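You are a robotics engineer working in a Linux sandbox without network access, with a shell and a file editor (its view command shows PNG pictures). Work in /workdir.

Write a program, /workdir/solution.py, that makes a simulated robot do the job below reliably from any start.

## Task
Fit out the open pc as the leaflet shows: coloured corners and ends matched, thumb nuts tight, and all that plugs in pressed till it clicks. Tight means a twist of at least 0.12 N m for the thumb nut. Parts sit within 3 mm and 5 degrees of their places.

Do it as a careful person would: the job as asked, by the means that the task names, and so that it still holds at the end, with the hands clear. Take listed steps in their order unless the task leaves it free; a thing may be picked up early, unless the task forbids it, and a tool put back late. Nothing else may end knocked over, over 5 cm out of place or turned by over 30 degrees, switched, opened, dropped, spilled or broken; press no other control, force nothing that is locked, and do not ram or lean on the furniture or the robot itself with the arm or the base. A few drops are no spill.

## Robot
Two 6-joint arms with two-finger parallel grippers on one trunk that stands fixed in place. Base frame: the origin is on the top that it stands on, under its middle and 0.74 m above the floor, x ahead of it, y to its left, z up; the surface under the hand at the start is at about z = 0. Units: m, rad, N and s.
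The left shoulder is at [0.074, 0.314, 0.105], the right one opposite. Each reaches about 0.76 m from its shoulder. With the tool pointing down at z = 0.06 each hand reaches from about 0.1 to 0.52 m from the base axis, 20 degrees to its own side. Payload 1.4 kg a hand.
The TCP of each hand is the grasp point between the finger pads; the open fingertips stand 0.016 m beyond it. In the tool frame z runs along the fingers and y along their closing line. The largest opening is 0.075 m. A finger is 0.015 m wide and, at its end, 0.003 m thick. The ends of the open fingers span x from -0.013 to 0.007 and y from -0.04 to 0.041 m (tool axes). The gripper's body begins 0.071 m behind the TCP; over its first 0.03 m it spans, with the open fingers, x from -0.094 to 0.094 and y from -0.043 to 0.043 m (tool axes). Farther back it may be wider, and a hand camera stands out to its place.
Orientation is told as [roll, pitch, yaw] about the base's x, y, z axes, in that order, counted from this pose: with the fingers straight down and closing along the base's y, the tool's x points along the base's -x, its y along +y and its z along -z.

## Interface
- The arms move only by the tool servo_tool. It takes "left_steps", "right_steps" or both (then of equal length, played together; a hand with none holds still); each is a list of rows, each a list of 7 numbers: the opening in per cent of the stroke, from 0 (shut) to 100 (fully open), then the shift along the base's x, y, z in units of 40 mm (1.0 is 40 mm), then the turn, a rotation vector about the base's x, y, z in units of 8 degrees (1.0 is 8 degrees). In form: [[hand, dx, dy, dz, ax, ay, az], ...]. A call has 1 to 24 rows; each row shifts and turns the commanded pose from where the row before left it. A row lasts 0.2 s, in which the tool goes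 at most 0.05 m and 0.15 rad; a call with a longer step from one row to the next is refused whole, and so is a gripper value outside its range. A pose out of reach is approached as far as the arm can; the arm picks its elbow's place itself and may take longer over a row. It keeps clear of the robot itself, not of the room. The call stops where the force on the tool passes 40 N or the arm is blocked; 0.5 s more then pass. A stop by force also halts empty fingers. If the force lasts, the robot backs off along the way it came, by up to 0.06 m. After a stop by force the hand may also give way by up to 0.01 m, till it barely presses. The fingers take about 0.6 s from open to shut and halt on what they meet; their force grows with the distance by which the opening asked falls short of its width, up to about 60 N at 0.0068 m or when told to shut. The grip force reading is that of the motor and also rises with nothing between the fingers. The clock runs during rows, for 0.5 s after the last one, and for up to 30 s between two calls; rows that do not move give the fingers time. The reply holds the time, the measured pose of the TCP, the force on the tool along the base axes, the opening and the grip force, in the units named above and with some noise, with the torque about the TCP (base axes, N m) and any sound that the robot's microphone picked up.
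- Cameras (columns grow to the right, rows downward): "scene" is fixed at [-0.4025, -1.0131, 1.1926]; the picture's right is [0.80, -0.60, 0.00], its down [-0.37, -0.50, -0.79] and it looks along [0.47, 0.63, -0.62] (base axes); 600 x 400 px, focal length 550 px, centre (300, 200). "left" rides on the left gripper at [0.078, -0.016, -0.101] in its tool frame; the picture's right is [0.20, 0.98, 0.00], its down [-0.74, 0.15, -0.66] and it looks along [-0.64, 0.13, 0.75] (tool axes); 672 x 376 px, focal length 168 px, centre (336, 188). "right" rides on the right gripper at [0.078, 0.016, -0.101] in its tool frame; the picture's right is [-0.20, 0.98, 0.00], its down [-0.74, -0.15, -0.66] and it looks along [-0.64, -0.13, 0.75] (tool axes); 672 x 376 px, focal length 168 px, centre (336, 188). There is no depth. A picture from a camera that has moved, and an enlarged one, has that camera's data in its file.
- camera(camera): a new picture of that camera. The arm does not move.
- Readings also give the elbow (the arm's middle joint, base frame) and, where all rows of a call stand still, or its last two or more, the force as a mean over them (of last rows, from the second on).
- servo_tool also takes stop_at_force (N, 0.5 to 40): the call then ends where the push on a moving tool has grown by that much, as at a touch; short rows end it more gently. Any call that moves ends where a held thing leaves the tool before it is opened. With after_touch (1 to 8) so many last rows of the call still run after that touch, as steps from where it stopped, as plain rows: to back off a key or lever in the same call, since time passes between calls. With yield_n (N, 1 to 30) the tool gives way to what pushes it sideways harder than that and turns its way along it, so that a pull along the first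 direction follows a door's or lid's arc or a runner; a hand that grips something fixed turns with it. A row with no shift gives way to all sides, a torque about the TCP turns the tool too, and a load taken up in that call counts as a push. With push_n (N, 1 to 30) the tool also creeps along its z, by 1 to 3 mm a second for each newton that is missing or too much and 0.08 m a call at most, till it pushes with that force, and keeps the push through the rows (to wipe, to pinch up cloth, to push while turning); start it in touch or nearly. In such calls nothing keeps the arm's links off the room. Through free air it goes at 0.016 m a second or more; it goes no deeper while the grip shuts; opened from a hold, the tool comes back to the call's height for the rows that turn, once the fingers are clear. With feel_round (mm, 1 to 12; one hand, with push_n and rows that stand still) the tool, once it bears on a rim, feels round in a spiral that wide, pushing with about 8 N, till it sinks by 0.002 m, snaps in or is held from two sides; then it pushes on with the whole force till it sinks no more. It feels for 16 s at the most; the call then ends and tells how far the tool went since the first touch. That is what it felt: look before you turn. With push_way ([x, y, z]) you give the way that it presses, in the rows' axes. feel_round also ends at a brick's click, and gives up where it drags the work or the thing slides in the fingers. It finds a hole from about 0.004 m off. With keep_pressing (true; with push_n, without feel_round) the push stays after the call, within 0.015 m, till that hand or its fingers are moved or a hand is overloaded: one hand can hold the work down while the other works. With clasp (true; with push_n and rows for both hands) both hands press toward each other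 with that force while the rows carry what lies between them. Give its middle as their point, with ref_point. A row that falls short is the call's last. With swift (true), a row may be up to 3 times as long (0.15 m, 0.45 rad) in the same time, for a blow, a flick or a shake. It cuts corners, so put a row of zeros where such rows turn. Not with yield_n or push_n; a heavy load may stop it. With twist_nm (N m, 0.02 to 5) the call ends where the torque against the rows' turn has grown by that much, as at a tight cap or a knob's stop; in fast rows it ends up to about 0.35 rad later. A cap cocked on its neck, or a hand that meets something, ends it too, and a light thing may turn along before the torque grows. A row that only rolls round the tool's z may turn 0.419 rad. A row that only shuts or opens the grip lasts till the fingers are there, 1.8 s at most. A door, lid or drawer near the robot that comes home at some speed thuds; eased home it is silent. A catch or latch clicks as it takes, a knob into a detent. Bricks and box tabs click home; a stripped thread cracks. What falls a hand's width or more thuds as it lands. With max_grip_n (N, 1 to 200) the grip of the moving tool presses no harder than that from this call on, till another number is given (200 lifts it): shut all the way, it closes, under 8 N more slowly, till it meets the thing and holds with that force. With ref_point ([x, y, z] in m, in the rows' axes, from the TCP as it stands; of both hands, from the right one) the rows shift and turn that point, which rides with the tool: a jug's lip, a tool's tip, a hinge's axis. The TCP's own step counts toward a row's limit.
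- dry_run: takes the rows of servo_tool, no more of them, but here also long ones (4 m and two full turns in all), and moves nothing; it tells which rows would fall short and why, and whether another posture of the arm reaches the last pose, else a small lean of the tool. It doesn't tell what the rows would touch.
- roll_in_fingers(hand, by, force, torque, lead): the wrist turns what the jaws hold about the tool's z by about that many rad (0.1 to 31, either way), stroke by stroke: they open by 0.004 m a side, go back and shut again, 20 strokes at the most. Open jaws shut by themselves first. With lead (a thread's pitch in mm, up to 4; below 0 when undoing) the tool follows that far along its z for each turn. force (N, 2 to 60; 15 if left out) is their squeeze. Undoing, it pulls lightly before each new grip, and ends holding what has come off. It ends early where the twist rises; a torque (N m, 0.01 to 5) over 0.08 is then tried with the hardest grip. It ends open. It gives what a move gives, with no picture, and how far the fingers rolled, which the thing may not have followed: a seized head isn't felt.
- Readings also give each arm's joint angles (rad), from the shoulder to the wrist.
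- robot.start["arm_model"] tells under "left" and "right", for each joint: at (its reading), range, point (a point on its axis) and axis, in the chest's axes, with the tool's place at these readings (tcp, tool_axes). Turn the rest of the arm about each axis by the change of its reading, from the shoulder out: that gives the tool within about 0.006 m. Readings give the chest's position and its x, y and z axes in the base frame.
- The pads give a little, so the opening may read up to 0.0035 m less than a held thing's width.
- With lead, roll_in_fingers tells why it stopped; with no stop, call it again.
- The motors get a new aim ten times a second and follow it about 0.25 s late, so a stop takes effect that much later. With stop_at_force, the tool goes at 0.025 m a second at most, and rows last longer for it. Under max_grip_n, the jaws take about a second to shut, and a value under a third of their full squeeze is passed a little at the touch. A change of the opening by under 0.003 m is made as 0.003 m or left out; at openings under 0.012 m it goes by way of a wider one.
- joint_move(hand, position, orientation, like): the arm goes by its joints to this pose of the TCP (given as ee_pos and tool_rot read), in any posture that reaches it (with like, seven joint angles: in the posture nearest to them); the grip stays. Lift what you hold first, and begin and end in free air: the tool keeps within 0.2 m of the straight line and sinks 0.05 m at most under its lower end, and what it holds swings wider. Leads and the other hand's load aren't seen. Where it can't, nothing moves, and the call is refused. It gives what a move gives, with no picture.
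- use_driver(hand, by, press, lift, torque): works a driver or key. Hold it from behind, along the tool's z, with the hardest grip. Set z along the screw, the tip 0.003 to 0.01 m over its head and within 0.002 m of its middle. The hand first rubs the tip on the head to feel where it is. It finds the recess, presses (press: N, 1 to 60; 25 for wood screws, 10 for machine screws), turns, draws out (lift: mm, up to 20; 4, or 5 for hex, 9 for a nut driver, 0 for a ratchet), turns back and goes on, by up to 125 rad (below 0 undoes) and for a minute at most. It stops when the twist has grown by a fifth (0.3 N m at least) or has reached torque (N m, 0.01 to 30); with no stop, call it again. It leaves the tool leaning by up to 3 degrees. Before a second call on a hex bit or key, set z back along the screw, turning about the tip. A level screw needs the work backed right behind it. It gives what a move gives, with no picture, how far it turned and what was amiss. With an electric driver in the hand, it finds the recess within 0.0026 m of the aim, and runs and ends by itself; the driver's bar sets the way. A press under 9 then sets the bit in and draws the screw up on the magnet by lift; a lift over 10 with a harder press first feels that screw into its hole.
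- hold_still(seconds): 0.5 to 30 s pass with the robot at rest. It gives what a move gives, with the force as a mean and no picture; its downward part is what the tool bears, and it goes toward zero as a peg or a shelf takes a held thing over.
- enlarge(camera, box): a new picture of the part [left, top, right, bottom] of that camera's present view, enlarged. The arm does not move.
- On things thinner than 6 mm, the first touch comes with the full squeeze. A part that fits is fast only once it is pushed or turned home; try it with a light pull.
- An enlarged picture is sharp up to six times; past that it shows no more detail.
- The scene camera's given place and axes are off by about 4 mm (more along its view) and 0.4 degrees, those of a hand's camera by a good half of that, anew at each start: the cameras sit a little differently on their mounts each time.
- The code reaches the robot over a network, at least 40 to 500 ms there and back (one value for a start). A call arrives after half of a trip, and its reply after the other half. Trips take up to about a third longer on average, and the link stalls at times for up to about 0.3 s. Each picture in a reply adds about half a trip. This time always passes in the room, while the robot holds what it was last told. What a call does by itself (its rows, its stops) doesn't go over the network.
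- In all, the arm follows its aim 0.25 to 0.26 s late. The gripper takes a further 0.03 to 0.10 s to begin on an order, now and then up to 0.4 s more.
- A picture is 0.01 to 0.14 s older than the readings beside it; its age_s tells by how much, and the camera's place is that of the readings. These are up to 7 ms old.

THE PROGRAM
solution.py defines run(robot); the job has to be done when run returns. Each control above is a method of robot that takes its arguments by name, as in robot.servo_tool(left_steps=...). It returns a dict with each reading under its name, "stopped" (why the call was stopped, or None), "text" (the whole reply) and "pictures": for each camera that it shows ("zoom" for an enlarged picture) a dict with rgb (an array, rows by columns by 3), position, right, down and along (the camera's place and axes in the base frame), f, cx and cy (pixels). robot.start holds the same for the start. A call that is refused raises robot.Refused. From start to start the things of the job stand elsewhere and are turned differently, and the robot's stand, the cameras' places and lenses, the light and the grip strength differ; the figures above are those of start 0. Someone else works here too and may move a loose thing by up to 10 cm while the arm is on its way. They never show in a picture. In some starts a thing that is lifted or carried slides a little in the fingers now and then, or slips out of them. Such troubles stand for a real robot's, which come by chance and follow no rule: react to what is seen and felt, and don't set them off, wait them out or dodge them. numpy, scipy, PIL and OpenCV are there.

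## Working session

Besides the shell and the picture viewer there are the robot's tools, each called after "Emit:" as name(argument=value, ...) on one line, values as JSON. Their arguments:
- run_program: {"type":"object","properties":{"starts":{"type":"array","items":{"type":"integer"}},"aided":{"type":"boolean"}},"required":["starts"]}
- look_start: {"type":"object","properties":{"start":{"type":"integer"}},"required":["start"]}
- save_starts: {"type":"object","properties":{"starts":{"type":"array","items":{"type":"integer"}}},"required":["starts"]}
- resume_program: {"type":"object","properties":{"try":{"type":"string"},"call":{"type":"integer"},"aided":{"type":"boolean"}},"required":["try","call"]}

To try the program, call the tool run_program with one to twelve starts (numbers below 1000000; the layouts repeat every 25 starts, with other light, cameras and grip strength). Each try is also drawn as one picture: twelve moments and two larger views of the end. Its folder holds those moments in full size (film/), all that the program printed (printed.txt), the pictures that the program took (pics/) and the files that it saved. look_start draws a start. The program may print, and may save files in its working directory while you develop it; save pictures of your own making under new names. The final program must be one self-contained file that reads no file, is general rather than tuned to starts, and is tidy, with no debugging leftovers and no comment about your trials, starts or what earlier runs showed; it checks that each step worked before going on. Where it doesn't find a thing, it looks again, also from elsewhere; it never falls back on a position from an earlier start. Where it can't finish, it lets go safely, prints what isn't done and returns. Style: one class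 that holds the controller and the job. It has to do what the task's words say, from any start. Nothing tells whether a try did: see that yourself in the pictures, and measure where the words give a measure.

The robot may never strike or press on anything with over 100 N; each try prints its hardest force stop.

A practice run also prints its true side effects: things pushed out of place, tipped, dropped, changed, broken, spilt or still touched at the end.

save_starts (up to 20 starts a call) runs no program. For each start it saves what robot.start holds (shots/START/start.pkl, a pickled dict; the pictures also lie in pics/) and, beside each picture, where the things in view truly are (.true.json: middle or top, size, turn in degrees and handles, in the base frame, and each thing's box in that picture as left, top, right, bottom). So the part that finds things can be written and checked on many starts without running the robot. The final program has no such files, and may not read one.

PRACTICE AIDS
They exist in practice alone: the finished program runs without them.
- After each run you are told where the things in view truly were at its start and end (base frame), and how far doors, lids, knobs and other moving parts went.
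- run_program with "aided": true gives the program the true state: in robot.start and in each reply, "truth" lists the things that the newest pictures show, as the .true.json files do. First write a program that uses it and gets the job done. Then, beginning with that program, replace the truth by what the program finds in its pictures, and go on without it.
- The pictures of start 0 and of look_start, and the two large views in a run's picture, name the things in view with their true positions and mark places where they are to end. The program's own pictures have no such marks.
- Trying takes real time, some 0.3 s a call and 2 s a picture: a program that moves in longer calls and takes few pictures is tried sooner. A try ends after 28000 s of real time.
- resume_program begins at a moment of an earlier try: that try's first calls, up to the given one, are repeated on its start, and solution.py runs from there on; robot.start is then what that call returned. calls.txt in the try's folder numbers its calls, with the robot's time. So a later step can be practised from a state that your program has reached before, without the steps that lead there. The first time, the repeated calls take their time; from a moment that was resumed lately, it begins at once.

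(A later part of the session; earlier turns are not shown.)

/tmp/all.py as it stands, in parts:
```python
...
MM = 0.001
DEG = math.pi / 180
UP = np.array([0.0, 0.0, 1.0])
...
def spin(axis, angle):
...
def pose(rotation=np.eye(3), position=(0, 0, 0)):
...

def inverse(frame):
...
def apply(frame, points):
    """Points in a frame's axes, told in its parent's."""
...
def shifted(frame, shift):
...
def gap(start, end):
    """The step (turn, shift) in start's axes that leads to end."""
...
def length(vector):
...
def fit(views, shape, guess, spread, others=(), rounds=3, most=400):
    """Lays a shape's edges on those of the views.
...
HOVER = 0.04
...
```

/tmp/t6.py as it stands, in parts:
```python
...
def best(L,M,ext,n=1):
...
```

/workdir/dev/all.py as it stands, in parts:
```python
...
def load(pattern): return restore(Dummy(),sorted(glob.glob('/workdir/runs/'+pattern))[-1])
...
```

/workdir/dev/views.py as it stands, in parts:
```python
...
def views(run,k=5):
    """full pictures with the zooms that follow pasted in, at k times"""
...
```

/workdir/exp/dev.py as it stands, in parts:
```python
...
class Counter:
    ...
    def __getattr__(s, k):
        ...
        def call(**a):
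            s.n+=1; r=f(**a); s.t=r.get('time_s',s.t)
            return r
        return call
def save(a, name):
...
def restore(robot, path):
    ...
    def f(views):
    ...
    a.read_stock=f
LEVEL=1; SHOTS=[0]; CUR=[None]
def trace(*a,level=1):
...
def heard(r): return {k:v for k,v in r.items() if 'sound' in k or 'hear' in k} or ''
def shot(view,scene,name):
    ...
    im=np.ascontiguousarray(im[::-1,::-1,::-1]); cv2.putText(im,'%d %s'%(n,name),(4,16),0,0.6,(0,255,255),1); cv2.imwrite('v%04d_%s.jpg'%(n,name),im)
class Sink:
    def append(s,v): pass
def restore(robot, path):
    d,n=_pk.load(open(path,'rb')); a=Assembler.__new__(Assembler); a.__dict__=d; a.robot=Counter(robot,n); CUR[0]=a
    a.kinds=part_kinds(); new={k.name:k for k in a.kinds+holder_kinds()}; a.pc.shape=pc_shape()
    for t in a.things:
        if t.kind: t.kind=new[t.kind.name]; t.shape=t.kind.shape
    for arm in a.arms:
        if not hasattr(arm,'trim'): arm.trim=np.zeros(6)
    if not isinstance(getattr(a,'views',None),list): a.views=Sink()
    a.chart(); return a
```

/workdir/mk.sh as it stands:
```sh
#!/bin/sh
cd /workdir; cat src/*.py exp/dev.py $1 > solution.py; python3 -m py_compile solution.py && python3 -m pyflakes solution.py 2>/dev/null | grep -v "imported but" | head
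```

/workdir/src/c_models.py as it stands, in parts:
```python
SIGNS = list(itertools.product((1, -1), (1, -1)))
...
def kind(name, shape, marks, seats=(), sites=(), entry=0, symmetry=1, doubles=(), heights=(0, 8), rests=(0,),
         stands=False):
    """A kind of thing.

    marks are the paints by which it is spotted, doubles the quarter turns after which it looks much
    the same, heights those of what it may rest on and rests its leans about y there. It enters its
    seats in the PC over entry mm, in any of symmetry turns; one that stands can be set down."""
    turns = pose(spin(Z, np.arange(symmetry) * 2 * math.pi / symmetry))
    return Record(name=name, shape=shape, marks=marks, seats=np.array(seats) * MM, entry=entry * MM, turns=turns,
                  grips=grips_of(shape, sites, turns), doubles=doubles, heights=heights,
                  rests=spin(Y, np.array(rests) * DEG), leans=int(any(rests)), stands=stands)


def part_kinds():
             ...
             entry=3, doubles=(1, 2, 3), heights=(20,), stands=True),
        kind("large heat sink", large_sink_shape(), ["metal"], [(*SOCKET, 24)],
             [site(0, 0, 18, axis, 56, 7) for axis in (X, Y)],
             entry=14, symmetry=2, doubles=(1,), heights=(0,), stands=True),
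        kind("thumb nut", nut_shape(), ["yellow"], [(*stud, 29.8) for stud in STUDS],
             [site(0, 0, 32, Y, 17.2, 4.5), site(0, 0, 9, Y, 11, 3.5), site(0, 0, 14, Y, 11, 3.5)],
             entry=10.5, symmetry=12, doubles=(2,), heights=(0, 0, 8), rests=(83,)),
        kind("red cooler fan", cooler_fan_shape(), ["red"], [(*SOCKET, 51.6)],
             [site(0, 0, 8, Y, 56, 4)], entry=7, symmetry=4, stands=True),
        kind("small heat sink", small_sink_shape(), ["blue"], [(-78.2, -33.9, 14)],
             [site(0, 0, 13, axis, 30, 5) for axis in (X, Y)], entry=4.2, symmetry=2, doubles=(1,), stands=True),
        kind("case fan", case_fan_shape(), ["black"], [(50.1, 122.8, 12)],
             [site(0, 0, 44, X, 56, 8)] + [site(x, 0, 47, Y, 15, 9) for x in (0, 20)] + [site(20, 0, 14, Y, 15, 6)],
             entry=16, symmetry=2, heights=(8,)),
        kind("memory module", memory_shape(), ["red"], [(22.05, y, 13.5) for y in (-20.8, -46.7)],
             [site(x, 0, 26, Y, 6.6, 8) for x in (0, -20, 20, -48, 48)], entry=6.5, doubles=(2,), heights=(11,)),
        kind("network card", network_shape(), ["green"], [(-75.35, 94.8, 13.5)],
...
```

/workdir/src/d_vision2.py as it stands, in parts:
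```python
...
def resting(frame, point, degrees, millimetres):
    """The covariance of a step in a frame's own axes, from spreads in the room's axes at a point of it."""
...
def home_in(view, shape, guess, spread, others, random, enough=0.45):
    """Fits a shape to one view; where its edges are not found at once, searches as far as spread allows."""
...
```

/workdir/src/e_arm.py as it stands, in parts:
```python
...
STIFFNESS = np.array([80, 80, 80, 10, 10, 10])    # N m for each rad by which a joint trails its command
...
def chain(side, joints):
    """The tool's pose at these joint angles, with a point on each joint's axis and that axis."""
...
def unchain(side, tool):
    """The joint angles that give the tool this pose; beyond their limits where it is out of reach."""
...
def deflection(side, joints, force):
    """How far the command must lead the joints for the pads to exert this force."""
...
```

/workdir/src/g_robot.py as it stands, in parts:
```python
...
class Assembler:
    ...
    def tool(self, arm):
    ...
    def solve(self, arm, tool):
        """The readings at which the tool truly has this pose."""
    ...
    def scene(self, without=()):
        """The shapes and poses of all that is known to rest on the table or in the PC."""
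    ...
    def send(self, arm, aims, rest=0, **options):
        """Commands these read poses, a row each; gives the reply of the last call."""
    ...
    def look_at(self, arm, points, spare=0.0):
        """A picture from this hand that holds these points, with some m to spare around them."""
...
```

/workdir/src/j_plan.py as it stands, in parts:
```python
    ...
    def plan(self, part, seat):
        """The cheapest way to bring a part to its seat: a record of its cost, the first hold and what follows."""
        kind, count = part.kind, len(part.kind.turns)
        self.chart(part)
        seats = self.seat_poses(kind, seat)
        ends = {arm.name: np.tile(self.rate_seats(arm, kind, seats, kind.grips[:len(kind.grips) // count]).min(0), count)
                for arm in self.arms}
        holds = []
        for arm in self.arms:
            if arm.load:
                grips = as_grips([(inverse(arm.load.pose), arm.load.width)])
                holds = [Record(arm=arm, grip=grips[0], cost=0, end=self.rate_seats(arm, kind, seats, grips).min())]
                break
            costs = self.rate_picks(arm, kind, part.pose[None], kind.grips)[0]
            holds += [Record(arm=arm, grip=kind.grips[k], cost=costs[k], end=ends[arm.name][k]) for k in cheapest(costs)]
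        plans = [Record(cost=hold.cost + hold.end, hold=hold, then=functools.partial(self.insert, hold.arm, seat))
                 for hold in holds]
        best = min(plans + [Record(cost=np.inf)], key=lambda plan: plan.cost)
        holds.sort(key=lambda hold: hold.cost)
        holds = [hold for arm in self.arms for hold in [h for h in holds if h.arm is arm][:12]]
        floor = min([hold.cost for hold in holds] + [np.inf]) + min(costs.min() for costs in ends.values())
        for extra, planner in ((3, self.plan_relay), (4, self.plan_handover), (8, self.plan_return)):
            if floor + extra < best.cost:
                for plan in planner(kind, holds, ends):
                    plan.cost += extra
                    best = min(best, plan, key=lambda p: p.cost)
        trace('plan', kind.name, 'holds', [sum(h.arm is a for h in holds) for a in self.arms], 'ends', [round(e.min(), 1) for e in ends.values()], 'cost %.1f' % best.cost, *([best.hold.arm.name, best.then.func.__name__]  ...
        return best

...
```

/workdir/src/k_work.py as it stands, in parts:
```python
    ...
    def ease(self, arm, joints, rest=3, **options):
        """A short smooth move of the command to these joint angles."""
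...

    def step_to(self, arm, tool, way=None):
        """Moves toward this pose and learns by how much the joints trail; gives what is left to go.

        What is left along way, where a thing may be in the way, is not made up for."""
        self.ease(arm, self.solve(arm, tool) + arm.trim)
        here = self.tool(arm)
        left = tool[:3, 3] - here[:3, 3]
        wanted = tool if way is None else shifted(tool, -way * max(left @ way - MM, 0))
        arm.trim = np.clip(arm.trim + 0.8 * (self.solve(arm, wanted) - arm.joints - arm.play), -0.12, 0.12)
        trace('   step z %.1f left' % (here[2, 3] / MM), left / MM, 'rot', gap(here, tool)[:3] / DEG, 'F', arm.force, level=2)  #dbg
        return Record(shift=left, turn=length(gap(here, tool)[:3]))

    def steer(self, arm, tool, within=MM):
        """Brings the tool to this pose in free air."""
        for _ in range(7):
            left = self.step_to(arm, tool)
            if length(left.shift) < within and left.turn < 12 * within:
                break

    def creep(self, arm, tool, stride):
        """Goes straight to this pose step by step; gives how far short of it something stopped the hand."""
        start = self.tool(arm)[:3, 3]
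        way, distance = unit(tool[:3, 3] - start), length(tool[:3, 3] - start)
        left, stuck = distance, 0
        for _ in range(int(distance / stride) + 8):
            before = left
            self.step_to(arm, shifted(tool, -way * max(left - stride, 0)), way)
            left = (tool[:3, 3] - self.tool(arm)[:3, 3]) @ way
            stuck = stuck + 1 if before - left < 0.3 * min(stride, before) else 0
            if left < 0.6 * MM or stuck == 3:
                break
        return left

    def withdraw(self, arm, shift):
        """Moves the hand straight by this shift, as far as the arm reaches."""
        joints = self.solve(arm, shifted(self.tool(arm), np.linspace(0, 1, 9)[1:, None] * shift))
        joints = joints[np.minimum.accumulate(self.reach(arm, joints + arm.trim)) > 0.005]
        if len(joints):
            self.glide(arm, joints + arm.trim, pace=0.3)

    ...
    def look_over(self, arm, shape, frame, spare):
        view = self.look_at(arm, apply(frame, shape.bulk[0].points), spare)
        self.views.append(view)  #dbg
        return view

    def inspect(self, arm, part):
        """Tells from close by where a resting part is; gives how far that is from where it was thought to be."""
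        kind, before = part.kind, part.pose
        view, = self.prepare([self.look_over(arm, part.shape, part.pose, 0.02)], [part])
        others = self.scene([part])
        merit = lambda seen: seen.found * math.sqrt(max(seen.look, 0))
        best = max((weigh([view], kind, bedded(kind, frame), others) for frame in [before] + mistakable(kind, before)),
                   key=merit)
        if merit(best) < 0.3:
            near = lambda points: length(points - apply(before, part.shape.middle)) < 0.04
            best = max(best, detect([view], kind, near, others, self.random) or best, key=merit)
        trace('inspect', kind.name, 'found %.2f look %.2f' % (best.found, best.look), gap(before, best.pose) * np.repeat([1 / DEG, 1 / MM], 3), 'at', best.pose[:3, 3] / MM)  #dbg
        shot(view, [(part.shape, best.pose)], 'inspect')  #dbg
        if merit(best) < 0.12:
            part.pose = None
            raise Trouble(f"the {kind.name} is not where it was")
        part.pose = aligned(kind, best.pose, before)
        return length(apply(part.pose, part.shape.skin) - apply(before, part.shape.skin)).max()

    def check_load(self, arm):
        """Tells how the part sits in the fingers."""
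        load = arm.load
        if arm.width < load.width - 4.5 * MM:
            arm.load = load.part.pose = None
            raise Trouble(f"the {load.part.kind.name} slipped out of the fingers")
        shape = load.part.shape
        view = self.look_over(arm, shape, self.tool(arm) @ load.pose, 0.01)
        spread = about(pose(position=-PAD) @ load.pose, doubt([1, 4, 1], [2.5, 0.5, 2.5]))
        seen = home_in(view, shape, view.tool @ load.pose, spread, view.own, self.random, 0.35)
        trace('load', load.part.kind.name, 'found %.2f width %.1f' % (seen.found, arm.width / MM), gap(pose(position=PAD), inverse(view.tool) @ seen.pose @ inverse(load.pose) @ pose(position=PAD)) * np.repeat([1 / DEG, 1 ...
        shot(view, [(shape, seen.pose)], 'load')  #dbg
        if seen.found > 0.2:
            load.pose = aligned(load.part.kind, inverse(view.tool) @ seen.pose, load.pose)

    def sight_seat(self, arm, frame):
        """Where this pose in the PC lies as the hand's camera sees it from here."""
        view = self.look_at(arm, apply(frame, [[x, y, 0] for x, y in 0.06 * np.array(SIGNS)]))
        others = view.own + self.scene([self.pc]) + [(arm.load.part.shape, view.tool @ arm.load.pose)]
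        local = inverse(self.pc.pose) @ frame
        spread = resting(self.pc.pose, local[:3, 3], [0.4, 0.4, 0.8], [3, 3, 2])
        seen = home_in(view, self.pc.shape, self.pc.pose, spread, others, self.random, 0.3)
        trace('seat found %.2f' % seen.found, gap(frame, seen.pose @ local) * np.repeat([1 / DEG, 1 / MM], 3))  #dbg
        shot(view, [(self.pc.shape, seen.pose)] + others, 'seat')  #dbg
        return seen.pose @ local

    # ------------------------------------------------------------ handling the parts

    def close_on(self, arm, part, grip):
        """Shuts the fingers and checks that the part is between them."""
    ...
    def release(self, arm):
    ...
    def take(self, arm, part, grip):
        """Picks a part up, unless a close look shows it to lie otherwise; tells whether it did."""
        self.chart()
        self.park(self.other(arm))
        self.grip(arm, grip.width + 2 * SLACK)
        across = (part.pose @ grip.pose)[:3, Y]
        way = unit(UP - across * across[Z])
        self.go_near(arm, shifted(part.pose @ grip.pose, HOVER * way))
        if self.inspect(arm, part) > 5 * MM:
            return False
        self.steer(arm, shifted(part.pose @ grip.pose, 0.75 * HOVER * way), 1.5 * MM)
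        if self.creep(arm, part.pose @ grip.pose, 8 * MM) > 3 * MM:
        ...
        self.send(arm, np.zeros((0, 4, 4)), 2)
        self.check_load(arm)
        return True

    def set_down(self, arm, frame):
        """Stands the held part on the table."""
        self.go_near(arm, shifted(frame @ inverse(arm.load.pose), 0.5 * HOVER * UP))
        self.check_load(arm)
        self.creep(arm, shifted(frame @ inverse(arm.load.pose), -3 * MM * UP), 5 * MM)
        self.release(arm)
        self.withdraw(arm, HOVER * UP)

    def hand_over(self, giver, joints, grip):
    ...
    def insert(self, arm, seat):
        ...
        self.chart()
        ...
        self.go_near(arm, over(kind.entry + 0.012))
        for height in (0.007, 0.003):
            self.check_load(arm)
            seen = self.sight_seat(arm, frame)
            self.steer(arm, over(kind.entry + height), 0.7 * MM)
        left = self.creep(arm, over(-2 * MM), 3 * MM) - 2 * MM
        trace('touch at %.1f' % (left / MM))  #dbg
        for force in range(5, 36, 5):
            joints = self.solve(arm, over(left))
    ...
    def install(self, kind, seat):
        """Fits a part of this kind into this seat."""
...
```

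```bash
cd /workdir; head -24 runs/021_start11/printed.txt; ls runs/021_start11; cat > dev/sh.py <<'E'
import sys,glob,cv2,numpy as np
run=sorted(glob.glob('/workdir/runs/'+sys.argv[1]))[-1]; fs=sorted(glob.glob(run+'/v*.jpg'))
if len(sys.argv)>2:
    sel=[]
    for a in sys.argv[2:]:
        if '-' in a: lo,hi=map(int,a.split('-')); sel+=[f for f in fs if lo<=int(f.split('/v')[-1][:4])<=hi]
        elif a.isdigit(): sel+=[f for f in fs if int(f.split('/v')[-1][:4])==int(a)]
        else: sel+=[f for f in fs if a in f.split('/')[-1]]
    fs=sel
ims=[cv2.imread(f) for f in fs[:12]]; c=1 if len(ims)==1 else 2 if len(ims)<=6 else 3
while len(ims)%c: ims.append(0*ims[0])
im=np.vstack([np.hstack(ims[i:i+c]) for i in range(0,len(ims),c)])
if c==3: im=cv2.resize(im,None,fx=.75,fy=.75,interpolation=cv2.INTER_AREA)
cv2.imwrite('/tmp/b.png',im); print(len(fs))
E
python3 dev/sh.py 021_start11
```

```text
[118] plan processor holds [12, 12] ends [np.float64(0.8), np.float64(inf)] cost 1.3 left insert
[122]    step z 77.2 left [-1.7 -0.2 -2.4] rot [-0.1  0.2 -0.2] F [-0.5  1.2  0.1]
[123] inspect processor found 0.39 look 0.49 [-0.3 -0.3  0.6 -0.9 -0.3  1.1] at [259.4 149.1  21.6]
[124]    step z 65.4 left [ 0.5 -0.4  0.5] rot [ 0.3 -0.2  0.1] F [0.  0.2 0.8]
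[125]    step z 57.8 left [-0.1  0.7 -0.4] rot [-0.1  0.3  0.1] F [1.4 0.1 0.3]
[126]    step z 49.8 left [0.9 0.3 0. ] rot [ 0.1 -0.1  0. ] F [-0.7  1.2  0.7]
[127]    step z 43.0 left [ 0.6  0.3 -1.2] rot [ 0.   0.  -0.1] F [0.2 0.  0.3]
[128]    step z 35.9 left [-0.1  0.8 -0. ] rot [-0.   0.1 -0.1] F [-0.7 -0.3  1. ]
[130] closed width 36.1 for 38.0
[133] load processor found 0.45 width 36.1 [ 0.3 -0.2 -0.8 -1.2  0.2  0.6]
[133] plan processor holds [1, 0] ends [np.float64(0.8), np.float64(inf)] cost 0.8 left insert
[135]    step z 50.5 left [ 0.6  1.5 -1.6] rot [-0.   0.3 -0. ] F [-1.6 -2.  -0.4]
[136] load processor found 0.35 width 36.1 [-0.6  0.4  0.7 -0.3 -0.3  0. ]
[137] seat found 0.38 [-0.1 -0.2 -0.1 -0.6 -0.5  0.2]
[138]    step z 45.8 left [-0.7  0.4 -1.7] rot [ 0.3  0.  -0.4] F [0.5 0.1 0.3]
[139]    step z 43.7 left [-0.5 -0.   0.4] rot [ 0.2 -0.2 -0.2] F [0.6 0.4 0.8]
[140] load processor found 0.41 width 36.1 [-0.2  2.9 -0.2 -0.6 -0.1 -0.3]
[141] seat found 0.36 [-0.1 -0.2 -0.  -1.   0.4  0.3]
[142]    step z 35.8 left [-0.7 -0.   4.1] rot [-0.1 -0.2  0.2] F [2.5 0.3 0.1]
[143]    step z 36.3 left [-0.4 -0.   3.6] rot [-0.1 -0.1  0.2] F [ 0.9  0.8 -2.1]
[144]    step z 39.2 left [ 0.9 -0.2  0.7] rot [-0.2 -0.4  0.3] F [ 0.5  0.4 -0.7]
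[145]    step z 42.0 left [ 1.1 -0.2 -2.1] rot [-0.1  0.1 -0.1] F [ 1.8  0.1 -1.5]
[146]    step z 42.0 left [ 0.7 -0.2 -2.1] rot [-0.1  0.2 -0.1] F [ 1.  -0.4  0.4]
[147]    step z 41.6 left [-0.3 -0.4 -1.7] rot [-0.   0.4  0. ] F [-1.4 -0.1  0.5]
calls.txt
film
film.png
pics
printed.txt
solution.py
state_166_after.pkl
v0123_inspect.jpg
v0133_load.jpg
v0136_load.jpg
v0137_seat.jpg
v0140_load.jpg
v0141_seat.jpg
v0166_done.jpg
7
```

View /tmp/b.png

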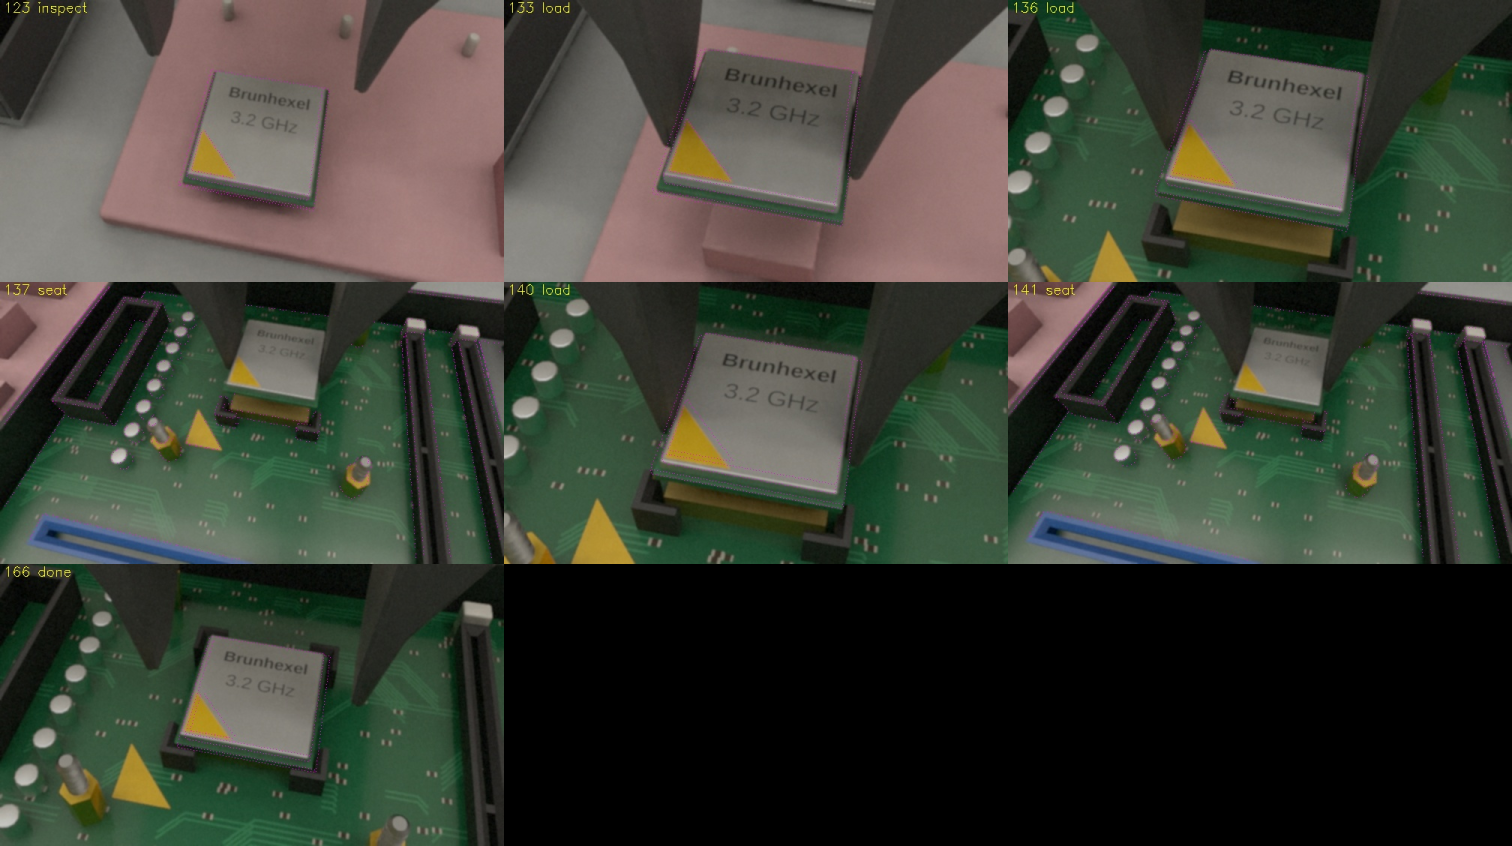

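```bash
cd /workdir; python3 - <<'E'
p='src/k_work.py'; s=open(p).read()
s=s.replace('''        seen = home_in(view, shape, view.tool @ load.pose, spread, view.own, self.random, 0.35)
''','''        kept = fit([view], shape, view.tool @ load.pose, spread / 12, view.own)
        slid = home_in(view, shape, view.tool @ load.pose, spread, view.own, self.random, 0.3)
        seen = slid if slid.found > 1.12 * kept.found else kept
''')
s=s.replace("'found %.2f width %.1f' % (seen.found, arm.width / MM)","'found %.2f %.2f width %.1f' % (kept.found, slid.found, arm.width / MM)")
s=s.replace("        self.views.append(view)  #dbg\n","")
s=s.replace('''        view = self.look_at(arm, apply(frame, shape.bulk[0].points), spare)
        return view
''','''        return self.look_at(arm, apply(frame, shape.bulk[0].points), spare)
''')
s=s.replace('''        for height in (0.007, 0.003):
            self.check_load(arm)
            seen = self.sight_seat(arm, frame)
            self.steer(arm, over(kind.entry + height), 0.7 * MM)
''','''        self.check_load(arm)
        seen = self.sight_seat(arm, frame)
        self.steer(arm, over(kind.entry + 0.008), 1.5 * MM)
        self.creep(arm, over(kind.entry + 0.004), 3 * MM)
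        seen = self.sight_seat(arm, frame)
        self.steer(arm, over(kind.entry + 0.003), 0.5 * MM, [1, 1, 0.25])
''')
s=s.replace('''    def steer(self, arm, tool, within=MM):''','''    def steer(self, arm, tool, within, weights=1):''')
s=s.replace("if length(left.shift) < within and","if length(left.shift * weights) < within and")
s=s.replace("for force in range(5, 36, 5):","for force in range(5, 36 if kind.name != 'processor' else 11, 5):")
open(p,'w').write(s)
p='exp/dev.py'; s=open(p).read()
s=s.replace("    if not isinstance(getattr(a,'views',None),list): a.views=Sink()\n","")
s=s.replace('''class Sink:
    def append(s,v): pass
''','')
s+='''def attempt(a,k,seat):
    try: a.install(k,seat)
    except Trouble as e: print('TROUBLE',e); save(a,'trouble'); raise
    save(a,'after_'+k.name.split()[0])
'''
open(p,'w').write(s)
E
sed -i 's/\[round(e.min(), 1) for e in ends.values()\]/np.array([e.min() for e in ends.values()])/' src/j_plan.py
cat > exp/r1.py <<'E'

def run(robot):
    a=restore(robot,'/workdir/runs/020_start11/state_118_stock.pkl')
    for i in (0,1,3,4,5,10,6):
        k=a.kinds[i]; attempt(a,k,k.seats[0])
E
./mk.sh exp/r1.py
```

```text
(no output)
```

Emit:
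resume_program(try="020_start11", call=118)

```text
start 11: the program crashed; ended at 466 s after 167 calls; force stops 0; side effects: none; picture: runs/022_start11/film.png
truly, at the start (base frame, m): processor middle [0.261, 0.146, 0.023], turned -90.0 degrees; large heat sink middle [0.401, 0.146, 0.018], turned -91.0 degrees; power supply middle [0.519, 0.106, 0.028], turned 111.0 degrees; thumb nut middle [0.055, 0.167, 0.008], turned 91.0 degrees; thumb nut middle [0.176, 0.298, 0.008], turned -180.0 degrees; thumb nut middle [0.661, 0.1, 0.008], turned -8.0 degrees; red cooler fan middle [0.393, 0.006, 0.008], turned -73.0 degrees; small heat sink middle [0.502, -0.016, 0.01], turned 179.0 degrees; memory module middle [0.236, 0.616, 0.029], turned -91.0 degrees; memory module middle [0.28, 0.616, 0.029], turned -91.0 degrees; graphics card middle [0.17, 0.617, 0.008], turned -112.0 degrees; network card middle [0.164, 0.48, 0.006], turned 7.0 degrees; disk drive middle [0.424, 0.615, 0.046], turned -91.0 degrees; disk drive middle [0.47, 0.614, 0.046], turned -91.0 degrees; number pad middle [0.366, -0.29, 0.008], turned -90.0 degrees; open pc middle [0.368, 0.37, 0.02], turned -90.0 degrees
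truly, at the end (base frame, m): large heat sink middle [0.417, 0.415, 0.041], turned 90.0 degrees; power supply middle [0.519, 0.106, 0.028], turned 111.0 degrees; thumb nut middle [0.055, 0.167, 0.008], turned 91.0 degrees; thumb nut middle [0.176, 0.298, 0.008], turned -180.0 degrees; thumb nut middle [0.661, 0.1, 0.008], turned -8.0 degrees; red cooler fan middle [0.417, 0.415, 0.061], turned 180.0 degrees; small heat sink middle [0.502, -0.016, 0.01], turned 179.0 degrees; memory module middle [0.236, 0.616, 0.029], turned -91.0 degrees; memory module middle [0.28, 0.616, 0.029], turned -91.0 degrees; graphics card middle [0.17, 0.617, 0.008], turned -112.0 degrees; network card middle [0.164, 0.48, 0.006], turned 7.0 degrees; disk drive middle [0.424, 0.615, 0.046], turned -91.0 degrees; disk drive middle [0.47, 0.614, 0.046], turned -91.0 degrees; plus key cap middle [0.424, -0.081, 0.006], turned -82.0 degrees; pegged foam holder middle [0.283, 0.09, 0.01], turned -90.0 degrees; three key cap middle [0.279, -0.136, 0.006], turned -68.0 degrees
-0.4  0.2  1.2 -1.1 -2. ] F [ 2.2  2.  15. ] 
[217] press 20 [-0.3 -0.5  0.2  1.4 -1.  -2.6] F [-1.1  0.1 18.1] 
[218] press 25 [-0.2 -0.8  0.2  2.7 -0.8 -4.1] F [-0.3  0.8 21.8] 
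[219] press 30 [-0.2 -1.3  0.2  4.  -0.7 -6.7] F [-0.3  1.6 27.9] 
[220] press 35 [-0.1 -1.6  0.2  4.7 -0.5 -9.2] F [ 0.5  1.1 32.8] 
[221] eased [-0.1 -0.1  0.2  0.3 -0.2 -0.8]
[225] plan red cooler fan holds [8, 10] ends [0.5 inf] cost 1.4 left insert
[230] inspect red cooler fan found 0.77 look 0.51 [-0.2 -0.1  0.  -0.2 -0.   2.8] at [392.7   9.5   1.1]
[238] closed width 55.0 for 56.0
[241] load red cooler fan found 0.72 0.74 width 55.0 [ 0.1  0.1 -0.1 -1.1 -0.4  0.2]
[241] plan red cooler fan holds [1, 0] ends [0.5 inf] cost 0.5 left insert
[245] load red cooler fan found 0.78 0.78 width 55.0 [-0.  -0.   0.1  0.1 -0.1  0.1]
[246] seat found 0.32 [ 0.4 -0.2 -0.  -0.9  0.2 -0.3]
[250] seat found 0.35 [ 0.4 -0.1 -0.  -0.6  0.4 -0.2]
[259] touch at 7.6
[260] press 5 [-0.3  0.  -0.2  0.5 -0.8  6.8] F [0.8 0.4 6.2] 
[261] press 10 [-0.5  0.1 -0.2  0.4 -1.5  6.1] F [ 1.   0.2 11.6] 
[262] press 15 [-0.6  0.2 -0.1 -0.1 -2.   5.5] F [ 1.1  1.5 16. ] 
[263] press 20 [-0.7  0.4 -0.1 -0.7 -2.1  4.9] F [ 0.7  1.4 20.6] 
[264] press 25 [-0.9  0.8 -0.1 -2.6 -2.8  2.7] F [-0.2  0.1 23.6] 
[265] press 30 [-1.   1.4 -0.1 -3.4 -3.1 -1.1] F [ 1.   0.3 28.6] 
[266] press 35 [-1.   1.4 -0.1 -3.6 -3.1 -2.4] F [ 2.4  0.  35. ] 
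[267] eased [-0.  -0.3 -0.1  0.4 -0.1  7.1]
[271] plan small heat sink holds [2, 2] ends [0.5 inf] cost 3.0 left insert
[276] inspect small heat sink found 0.52 look 0.54 [ 0.3 -0.3 -0.1 -1.4  2.   3.6] at [503.5 -11.    2.7]
TROUBLE the fingers met something over the small heat sink
Traceback (most recent call last):
  File "solution.py", line 2050, in run
    k=a.kinds[i]; attempt(a,k,k.seats[0])
                  ~~~~~~~^^^^^^^^^^^^^^^^
  File "solution.py", line 2043, in attempt
    try: a.install(k,seat)
         ~~~~~~~~~^^^^^^^^
  File "solution.py", line 1996, in install
    self.take(plan.hold.arm, part, plan.hold.grip)
    ~~~~~~~~~^^^^^^^^^^^^^^^^^^^^^^^^^^^^^^^^^^^^^
  File "solution.py", line 1911, in take
    raise Trouble(f"the fingers met something over the {part.kind.name}")
<run_path>.Trouble: the fingers met something over the small heat sink
```

```bash
cd /workdir; cat runs/022_start11/printed.txt
```

```text
[118] plan processor holds [12, 12] ends [0.8 inf] cost 1.3 left insert
[123] inspect processor found 0.38 look 0.49 [-0.5 -0.5  0.4 -0.2 -0.3  0.2] at [260.1 149.   20.7]
[130] closed width 36.1 for 38.0
[133] load processor found 0.46 0.45 width 36.1 [ 0.1 -0.4 -0.1 -0.4 -0.  -0.3]
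[133] plan processor holds [1, 0] ends [0.8 inf] cost 0.8 left insert
[136] load processor found 0.40 0.37 width 36.1 [-0.1  3.1 -0.  -1.3 -0.1  0.2]
[137] seat found 0.38 [-0.1 -0.2 -0.2 -0.9 -0.2  0.1]
[144] seat found 0.35 [ 0.  -0.2  0.  -0.3  0.3  0.1]
[157] touch at 1.6
[158] press 5 [ 0.1 -0.1 -0.1  0.4 -0.1  0.8] F [ 2.  -0.8  6.4] 
[159] press 10 [ 0.1 -0.  -0.   0.3 -0.1  0.4] F [ 1.2  0.6 11. ] 
[160] eased [ 0.2  0.1 -0.1 -0.2  0.2  1.2]
[164] plan large heat sink holds [12, 0] ends [0.3 inf] cost 0.6 left insert
[169] inspect large heat sink found 0.66 look 0.64 [-0.2 -0.2  0.1  0.1  0.2  1.3] at [400.7 149.1  -0.2]
[178] closed width 55.6 for 56.0
[181] load large heat sink found 0.58 0.60 width 55.6 [-0.   0.   0.1 -0.2 -0.2 -1.5]
[181] plan large heat sink holds [1, 0] ends [0.3 inf] cost 0.3 left insert
[186] load large heat sink found 0.60 0.61 width 55.6 [ 0.   0.1  0.   0.2 -0.1 -0.3]
[187] seat found 0.52 [ 0.   0.4 -0.   0.5 -0.3  0.7]
[195] seat found 0.51 [-0.   0.6 -0.   0.3 -0.2  0.8]
[213] touch at -0.2
[214] press 5 [-0.2 -0.2  0.1  0.6 -0.7 -0.7] F [-0.6  0.4  5.2] 
[215] press 10 [-0.2 -0.3  0.2  0.8 -0.9 -1.5] F [-1.2  0.2  9.6] 
[216] press 15 [-0.3 -0.4  0.2  1.2 -1.1 -2. ] F [ 2.2  2.  15. ] 
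[217] press 20 [-0.3 -0.5  0.2  1.4 -1.  -2.6] F [-1.1  0.1 18.1] 
[218] press 25 [-0.2 -0.8  0.2  2.7 -0.8 -4.1] F [-0.3  0.8 21.8] 
[219] press 30 [-0.2 -1.3  0.2  4.  -0.7 -6.7] F [-0.3  1.6 27.9] 
[220] press 35 [-0.1 -1.6  0.2  4.7 -0.5 -9.2] F [ 0.5  1.1 32.8] 
[221] eased [-0.1 -0.1  0.2  0.3 -0.2 -0.8]
[225] plan red cooler fan holds [8, 10] ends [0.5 inf] cost 1.4 left insert
[230] inspect red cooler fan found 0.77 look 0.51 [-0.2 -0.1  0.  -0.2 -0.   2.8] at [392.7   9.5   1.1]
[238] closed width 55.0 for 56.0
[241] load red cooler fan found 0.72 0.74 width 55.0 [ 0.1  0.1 -0.1 -1.1 -0.4  0.2]
[241] plan red cooler fan holds [1, 0] ends [0.5 inf] cost 0.5 left insert
[245] load red cooler fan found 0.78 0.78 width 55.0 [-0.  -0.   0.1  0.1 -0.1  0.1]
[246] seat found 0.32 [ 0.4 -0.2 -0.  -0.9  0.2 -0.3]
[250] seat found 0.35 [ 0.4 -0.1 -0.  -0.6  0.4 -0.2]
[259] touch at 7.6
[260] press 5 [-0.3  0.  -0.2  0.5 -0.8  6.8] F [0.8 0.4 6.2] 
[261] press 10 [-0.5  0.1 -0.2  0.4 -1.5  6.1] F [ 1.   0.2 11.6] 
[262] press 15 [-0.6  0.2 -0.1 -0.1 -2.   5.5] F [ 1.1  1.5 16. ] 
[263] press 20 [-0.7  0.4 -0.1 -0.7 -2.1  4.9] F [ 0.7  1.4 20.6] 
[264] press 25 [-0.9  0.8 -0.1 -2.6 -2.8  2.7] F [-0.2  0.1 23.6] 
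[265] press 30 [-1.   1.4 -0.1 -3.4 -3.1 -1.1] F [ 1.   0.3 28.6] 
[266] press 35 [-1.   1.4 -0.1 -3.6 -3.1 -2.4] F [ 2.4  0.  35. ] 
[267] eased [-0.  -0.3 -0.1  0.4 -0.1  7.1]
[271] plan small heat sink holds [2, 2] ends [0.5 inf] cost 3.0 left insert
[276] inspect small heat sink found 0.52 look 0.54 [ 0.3 -0.3 -0.1 -1.4  2.   3.6] at [503.5 -11.    2.7]
TROUBLE the fingers met something over the small heat sink
Traceback (most recent call last):
  File "solution.py", line 2050, in run
    k=a.kinds[i]; attempt(a,k,k.seats[0])
                  ~~~~~~~^^^^^^^^^^^^^^^^
  File "solution.py", line 2043, in attempt
    try: a.install(k,seat)
         ~~~~~~~~~^^^^^^^^
  File "solution.py", line 1996, in install
    self.take(plan.hold.arm, part, plan.hold.grip)
    ~~~~~~~~~^^^^^^^^^^^^^^^^^^^^^^^^^^^^^^^^^^^^^
  File "solution.py", line 1911, in take
    raise Trouble(f"the fingers met something over the {part.kind.name}")
<run_path>.Trouble: the fingers met something over the small heat sink
```

```bash
cd /workdir; python3 dev/sh.py 022_start11 169-300
```

```text
13
```

View /tmp/b.png

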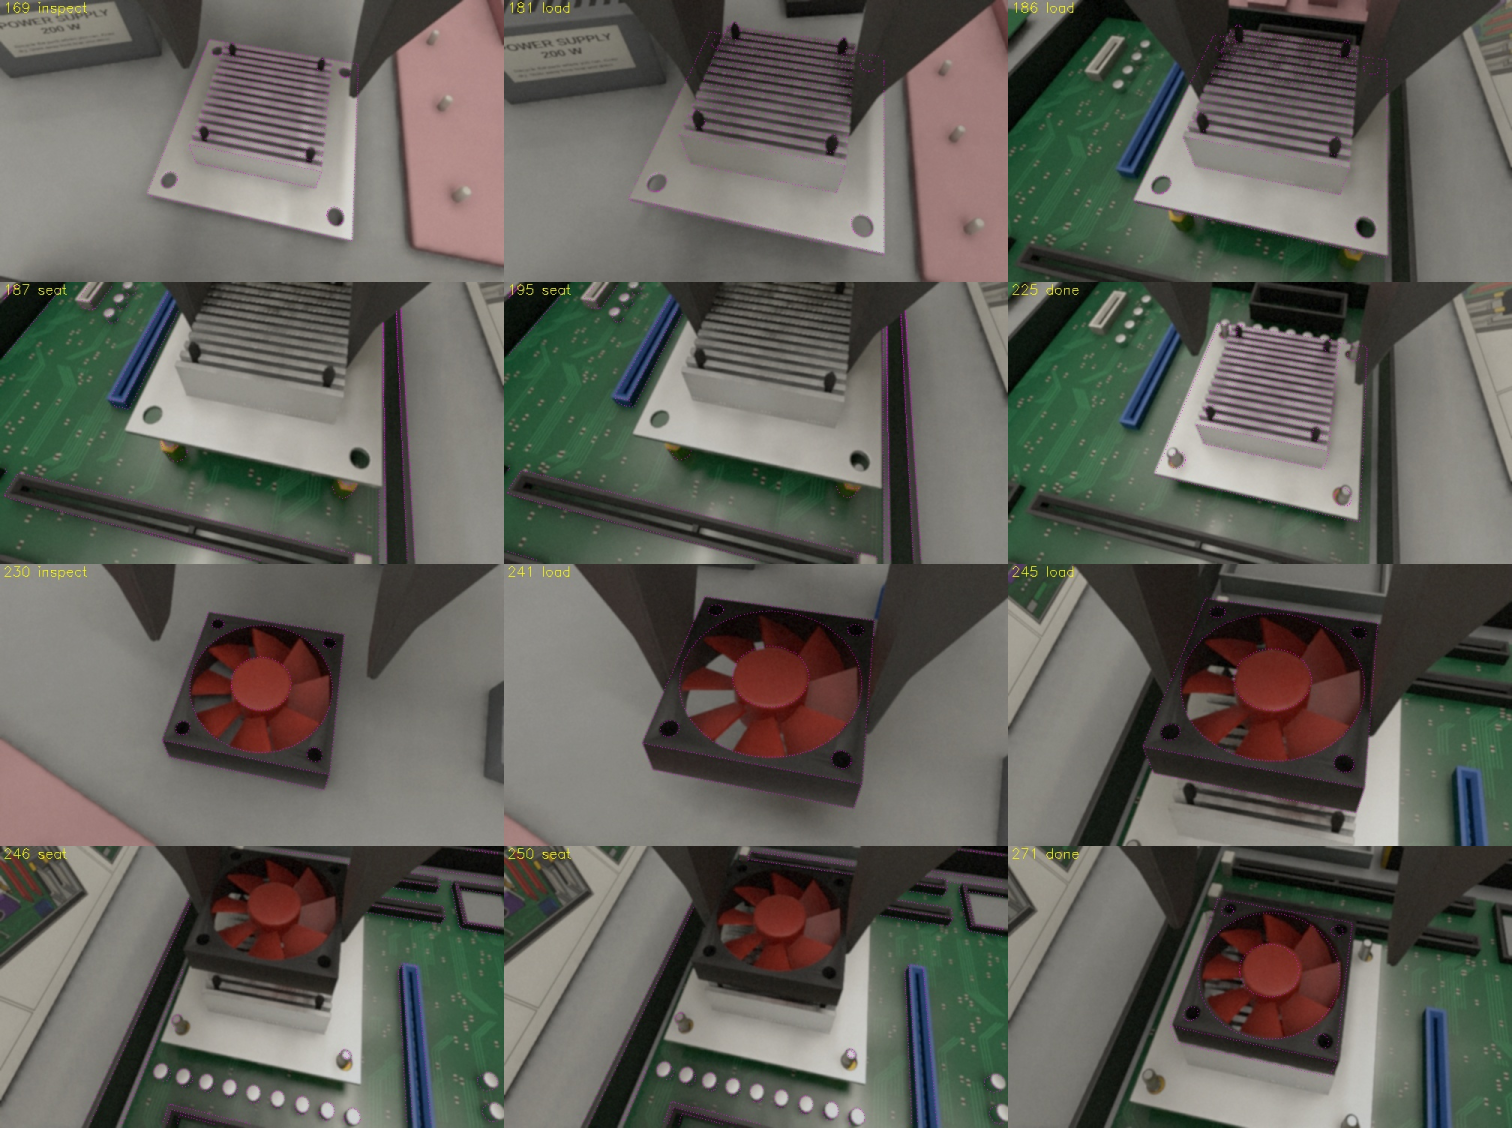

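```bash
cd /workdir; python3 - <<'E'
p='src/e_arm.py'; s=open(p).read()
s=s.replace('''PLAY =''','''FRICTION = np.array([0.5, 0.9, 1.2, 0.11, 0.08, 0.1])    # N m
PLAY =''',1)
open(p,'w').write(s)
p='src/k_work.py'; s=open(p).read()
a=s.index('    def step_to('); b=s.index('    def steer(')
s=s[:a]+'''    def step_to(self, arm, tool):
        """Moves toward this pose and learns by how much the joints trail; gives what is left to go."""
        joints = self.solve(arm, tool)
        self.ease(arm, joints + arm.trim)
        arm.trim = np.clip(arm.trim + 0.8 * (joints - arm.joints - arm.play), -0.1, 0.1)
        here = self.tool(arm)
        trace('   step z %.1f left' % (here[2, 3] / MM), (tool - here)[:3, 3] / MM, 'rot', gap(here, tool)[:3] / DEG, 'F', arm.force, 'lead', (unchain(arm.side, arm.aim) - arm.joints) * 1e3, level=2)  #dbg
        return Record(shift=(tool - here)[:3, 3], turn=length(gap(here, tool)[:3]))

    def strain(self, arm, way):
        """The force with which the hand pushes this way, beyond what friction may take."""
        here = self.tool(arm)
        slope = (self.solve(arm, shifted(here, MM * way)) - self.solve(arm, here)) / MM
        return (STIFFNESS * (unchain(arm.side, arm.aim) - arm.joints)) @ slope - FRICTION @ np.abs(slope)

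    def relax(self, arm):
        """Takes the push off the hand and leaves it where it is."""
        arm.trim = np.zeros(6)
        self.ease(arm, arm.joints, 2)

'''+s[b:]
a=s.index('        left, stuck = distance, 0'); b=s.index('    def withdraw(')
s=s[:a]+'''        left = distance
        for _ in range(int(distance / stride) + 10):
            before = left
            self.step_to(arm, shifted(tool, -way * max(left - stride, 0)))
            left = (tool[:3, 3] - self.tool(arm)[:3, 3]) @ way
            if left < 0.6 * MM or (before - left < 0.4 * stride and self.strain(arm, way) > 1):
                break
        return left

    def wiggle(self, arm, tool, radius, force):
        """Bears down on the held part while the hand circles about this pose."""
        phase = np.arange(1, 23) * 2 * math.pi / 5.5
        size = radius * np.minimum(np.arange(1, 23) / 14, np.arange(22, 0, -1) / 6).clip(0, 1)
        turns = spin(Z, 10 * size * np.sin(0.62 * phase))
        tools = pose(turns @ tool[:3, :3], tool[:3, 3] + size[:, None] * spin(Z, phase)[..., X])
        joints = self.solve(arm, tools) + deflection(arm.side, arm.joints, -force * UP)
        self.send(arm, chain(arm.side, joints).tool, 2)

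'''+s[b:]
a=s.index('    def sight_seat('); b=s.index('    # ------------------------------------------------------------ handling')
s=s[:a]+'''    def sight_seat(self, arm, frame):
        """Where this pose in the PC lies as the hand's camera sees it from here."""
        part = arm.load.part
        base = next((t for t in self.things if t.kind and t.kind.name == part.kind.base), self.pc)
        view = self.look_at(arm, apply(frame, [[x, y, 0] for x, y in 0.06 * np.array(SIGNS)]))
        others = view.own + self.scene([base]) + [(part.shape, view.tool @ arm.load.pose)]
        local = inverse(base.pose) @ frame
        spread = resting(base.pose, local[:3, 3], [0.4, 0.4, 0.8], [3, 3, 2])
        seen = home_in(view, base.shape, base.pose, spread, others, self.random, 0.3)
        trace('seat found %.2f' % seen.found, gap(frame, seen.pose @ local) * np.repeat([1 / DEG, 1 / MM], 3))  #dbg
        shot(view, [(base.shape, seen.pose)] + others, 'seat')  #dbg
        return seen.pose @ local

'''+s[b:]
a=s.index("        left = self.creep(arm, over(-2 * MM), 3 * MM) - 2 * MM"); b=s.index('        self.release(arm)\n        self.withdraw(arm, HOVER * UP)\n        part.pose, part.seat')
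s=s[:a]+'''        height = lambda: gap(seen, self.tool(arm) @ arm.load.pose)[5]
        self.creep(arm, over(-3 * MM), 3 * MM)
        trace('touch', gap(seen, self.tool(arm) @ arm.load.pose) * np.repeat([1 / DEG, 1 / MM], 3))  #dbg
        for radius in (2, 3.5, 5):
            if height() < 0.5 * kind.entry:
                break
            self.wiggle(arm, over(height()), radius * MM, 6)
            trace('wiggle', radius, gap(seen, self.tool(arm) @ arm.load.pose) * np.repeat([1 / DEG, 1 / MM], 3))  #dbg
        self.relax(arm)
        start = self.tool(arm)
        for force in range(5, 36 if kind.name not in ('processor', 'large heat sink') else 6, 5):
            joints = self.solve(arm, start)
            reply = self.ease(arm, joints + deflection(arm.side, joints, -force * UP), 2)
            trace('press', force, gap(seen, self.tool(arm) @ arm.load.pose) * np.repeat([1 / DEG, 1 / MM], 3), 'F', arm.force, heard(reply))  #dbg
            if "click" in reply["text"]:
                break
        self.ease(arm, joints + deflection(arm.side, joints, -3 * UP), 2)
        self.relax(arm)
        trace('eased', gap(seen, self.tool(arm) @ arm.load.pose) * np.repeat([1 / DEG, 1 / MM], 3))  #dbg
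'''+s[b:]
s=s.replace("shot(view, [(part.shape, best.pose)], 'inspect')","shot(view, [(part.shape, best.pose)] + view.own, 'inspect')").replace("shot(view, [(shape, seen.pose)], 'load')","shot(view, [(shape, seen.pose)] + view.own, 'load')")
s=s.replace("seen = self.sight_seat(arm, frame)\n        self.steer(arm, over(kind.entry + 0.003)","seen = self.sight_seat(arm, frame)\n        seen = shifted(seen, BIAS)  #dbg\n        self.steer(arm, over(kind.entry + 0.003)")
s=s.replace("        self.creep(arm, shifted(frame @ inverse(arm.load.pose), -3 * MM * UP), 5 * MM)\n","        self.creep(arm, shifted(frame @ inverse(arm.load.pose), -3 * MM * UP), 5 * MM)\n        self.relax(arm)\n")
open(p,'w').write(s)
p='src/c_models.py'; s=open(p).read()
s=s.replace("         stands=False):","         stands=False, base=None):").replace("stands=stands)","stands=stands, base=base)")
s=s.replace("entry=7, symmetry=4, stands=True)","entry=7, symmetry=4, stands=True, base=\"large heat sink\")")
open(p,'w').write(s)
p='exp/dev.py'; s=open(p).read()
s=s.replace("LEVEL=1;","LEVEL=1; BIAS=np.zeros(3);")
s=s.replace("s.t=r.get('time_s',s.t)","s.t=r.get('time_s',s.t)\n            if heard(r): print('[%d] HEARD'%s.n,heard(r))\n            if r.get('stopped'): print('[%d] STOPPED'%s.n,r['stopped'])")
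open(p,'w').write(s)
E
ls runs/022_start11/*.pkl
cat > exp/r1.py <<'E'

def run(robot):
    global BIAS, LEVEL
    a=restore(robot,'/workdir/runs/022_start11/state_225_after_large.pkl')
    for i in (3,4,5,10,6):
        BIAS=np.array([1.2,1,0])*MM*(i==3); LEVEL=2 if i==4 else 1
        k=a.kinds[i]; attempt(a,k,k.seats[0])
E
./mk.sh exp/r1.py
```

```text
runs/022_start11/state_164_after_processor.pkl
runs/022_start11/state_225_after_large.pkl
runs/022_start11/state_271_after_red.pkl
runs/022_start11/state_285_trouble.pkl
```

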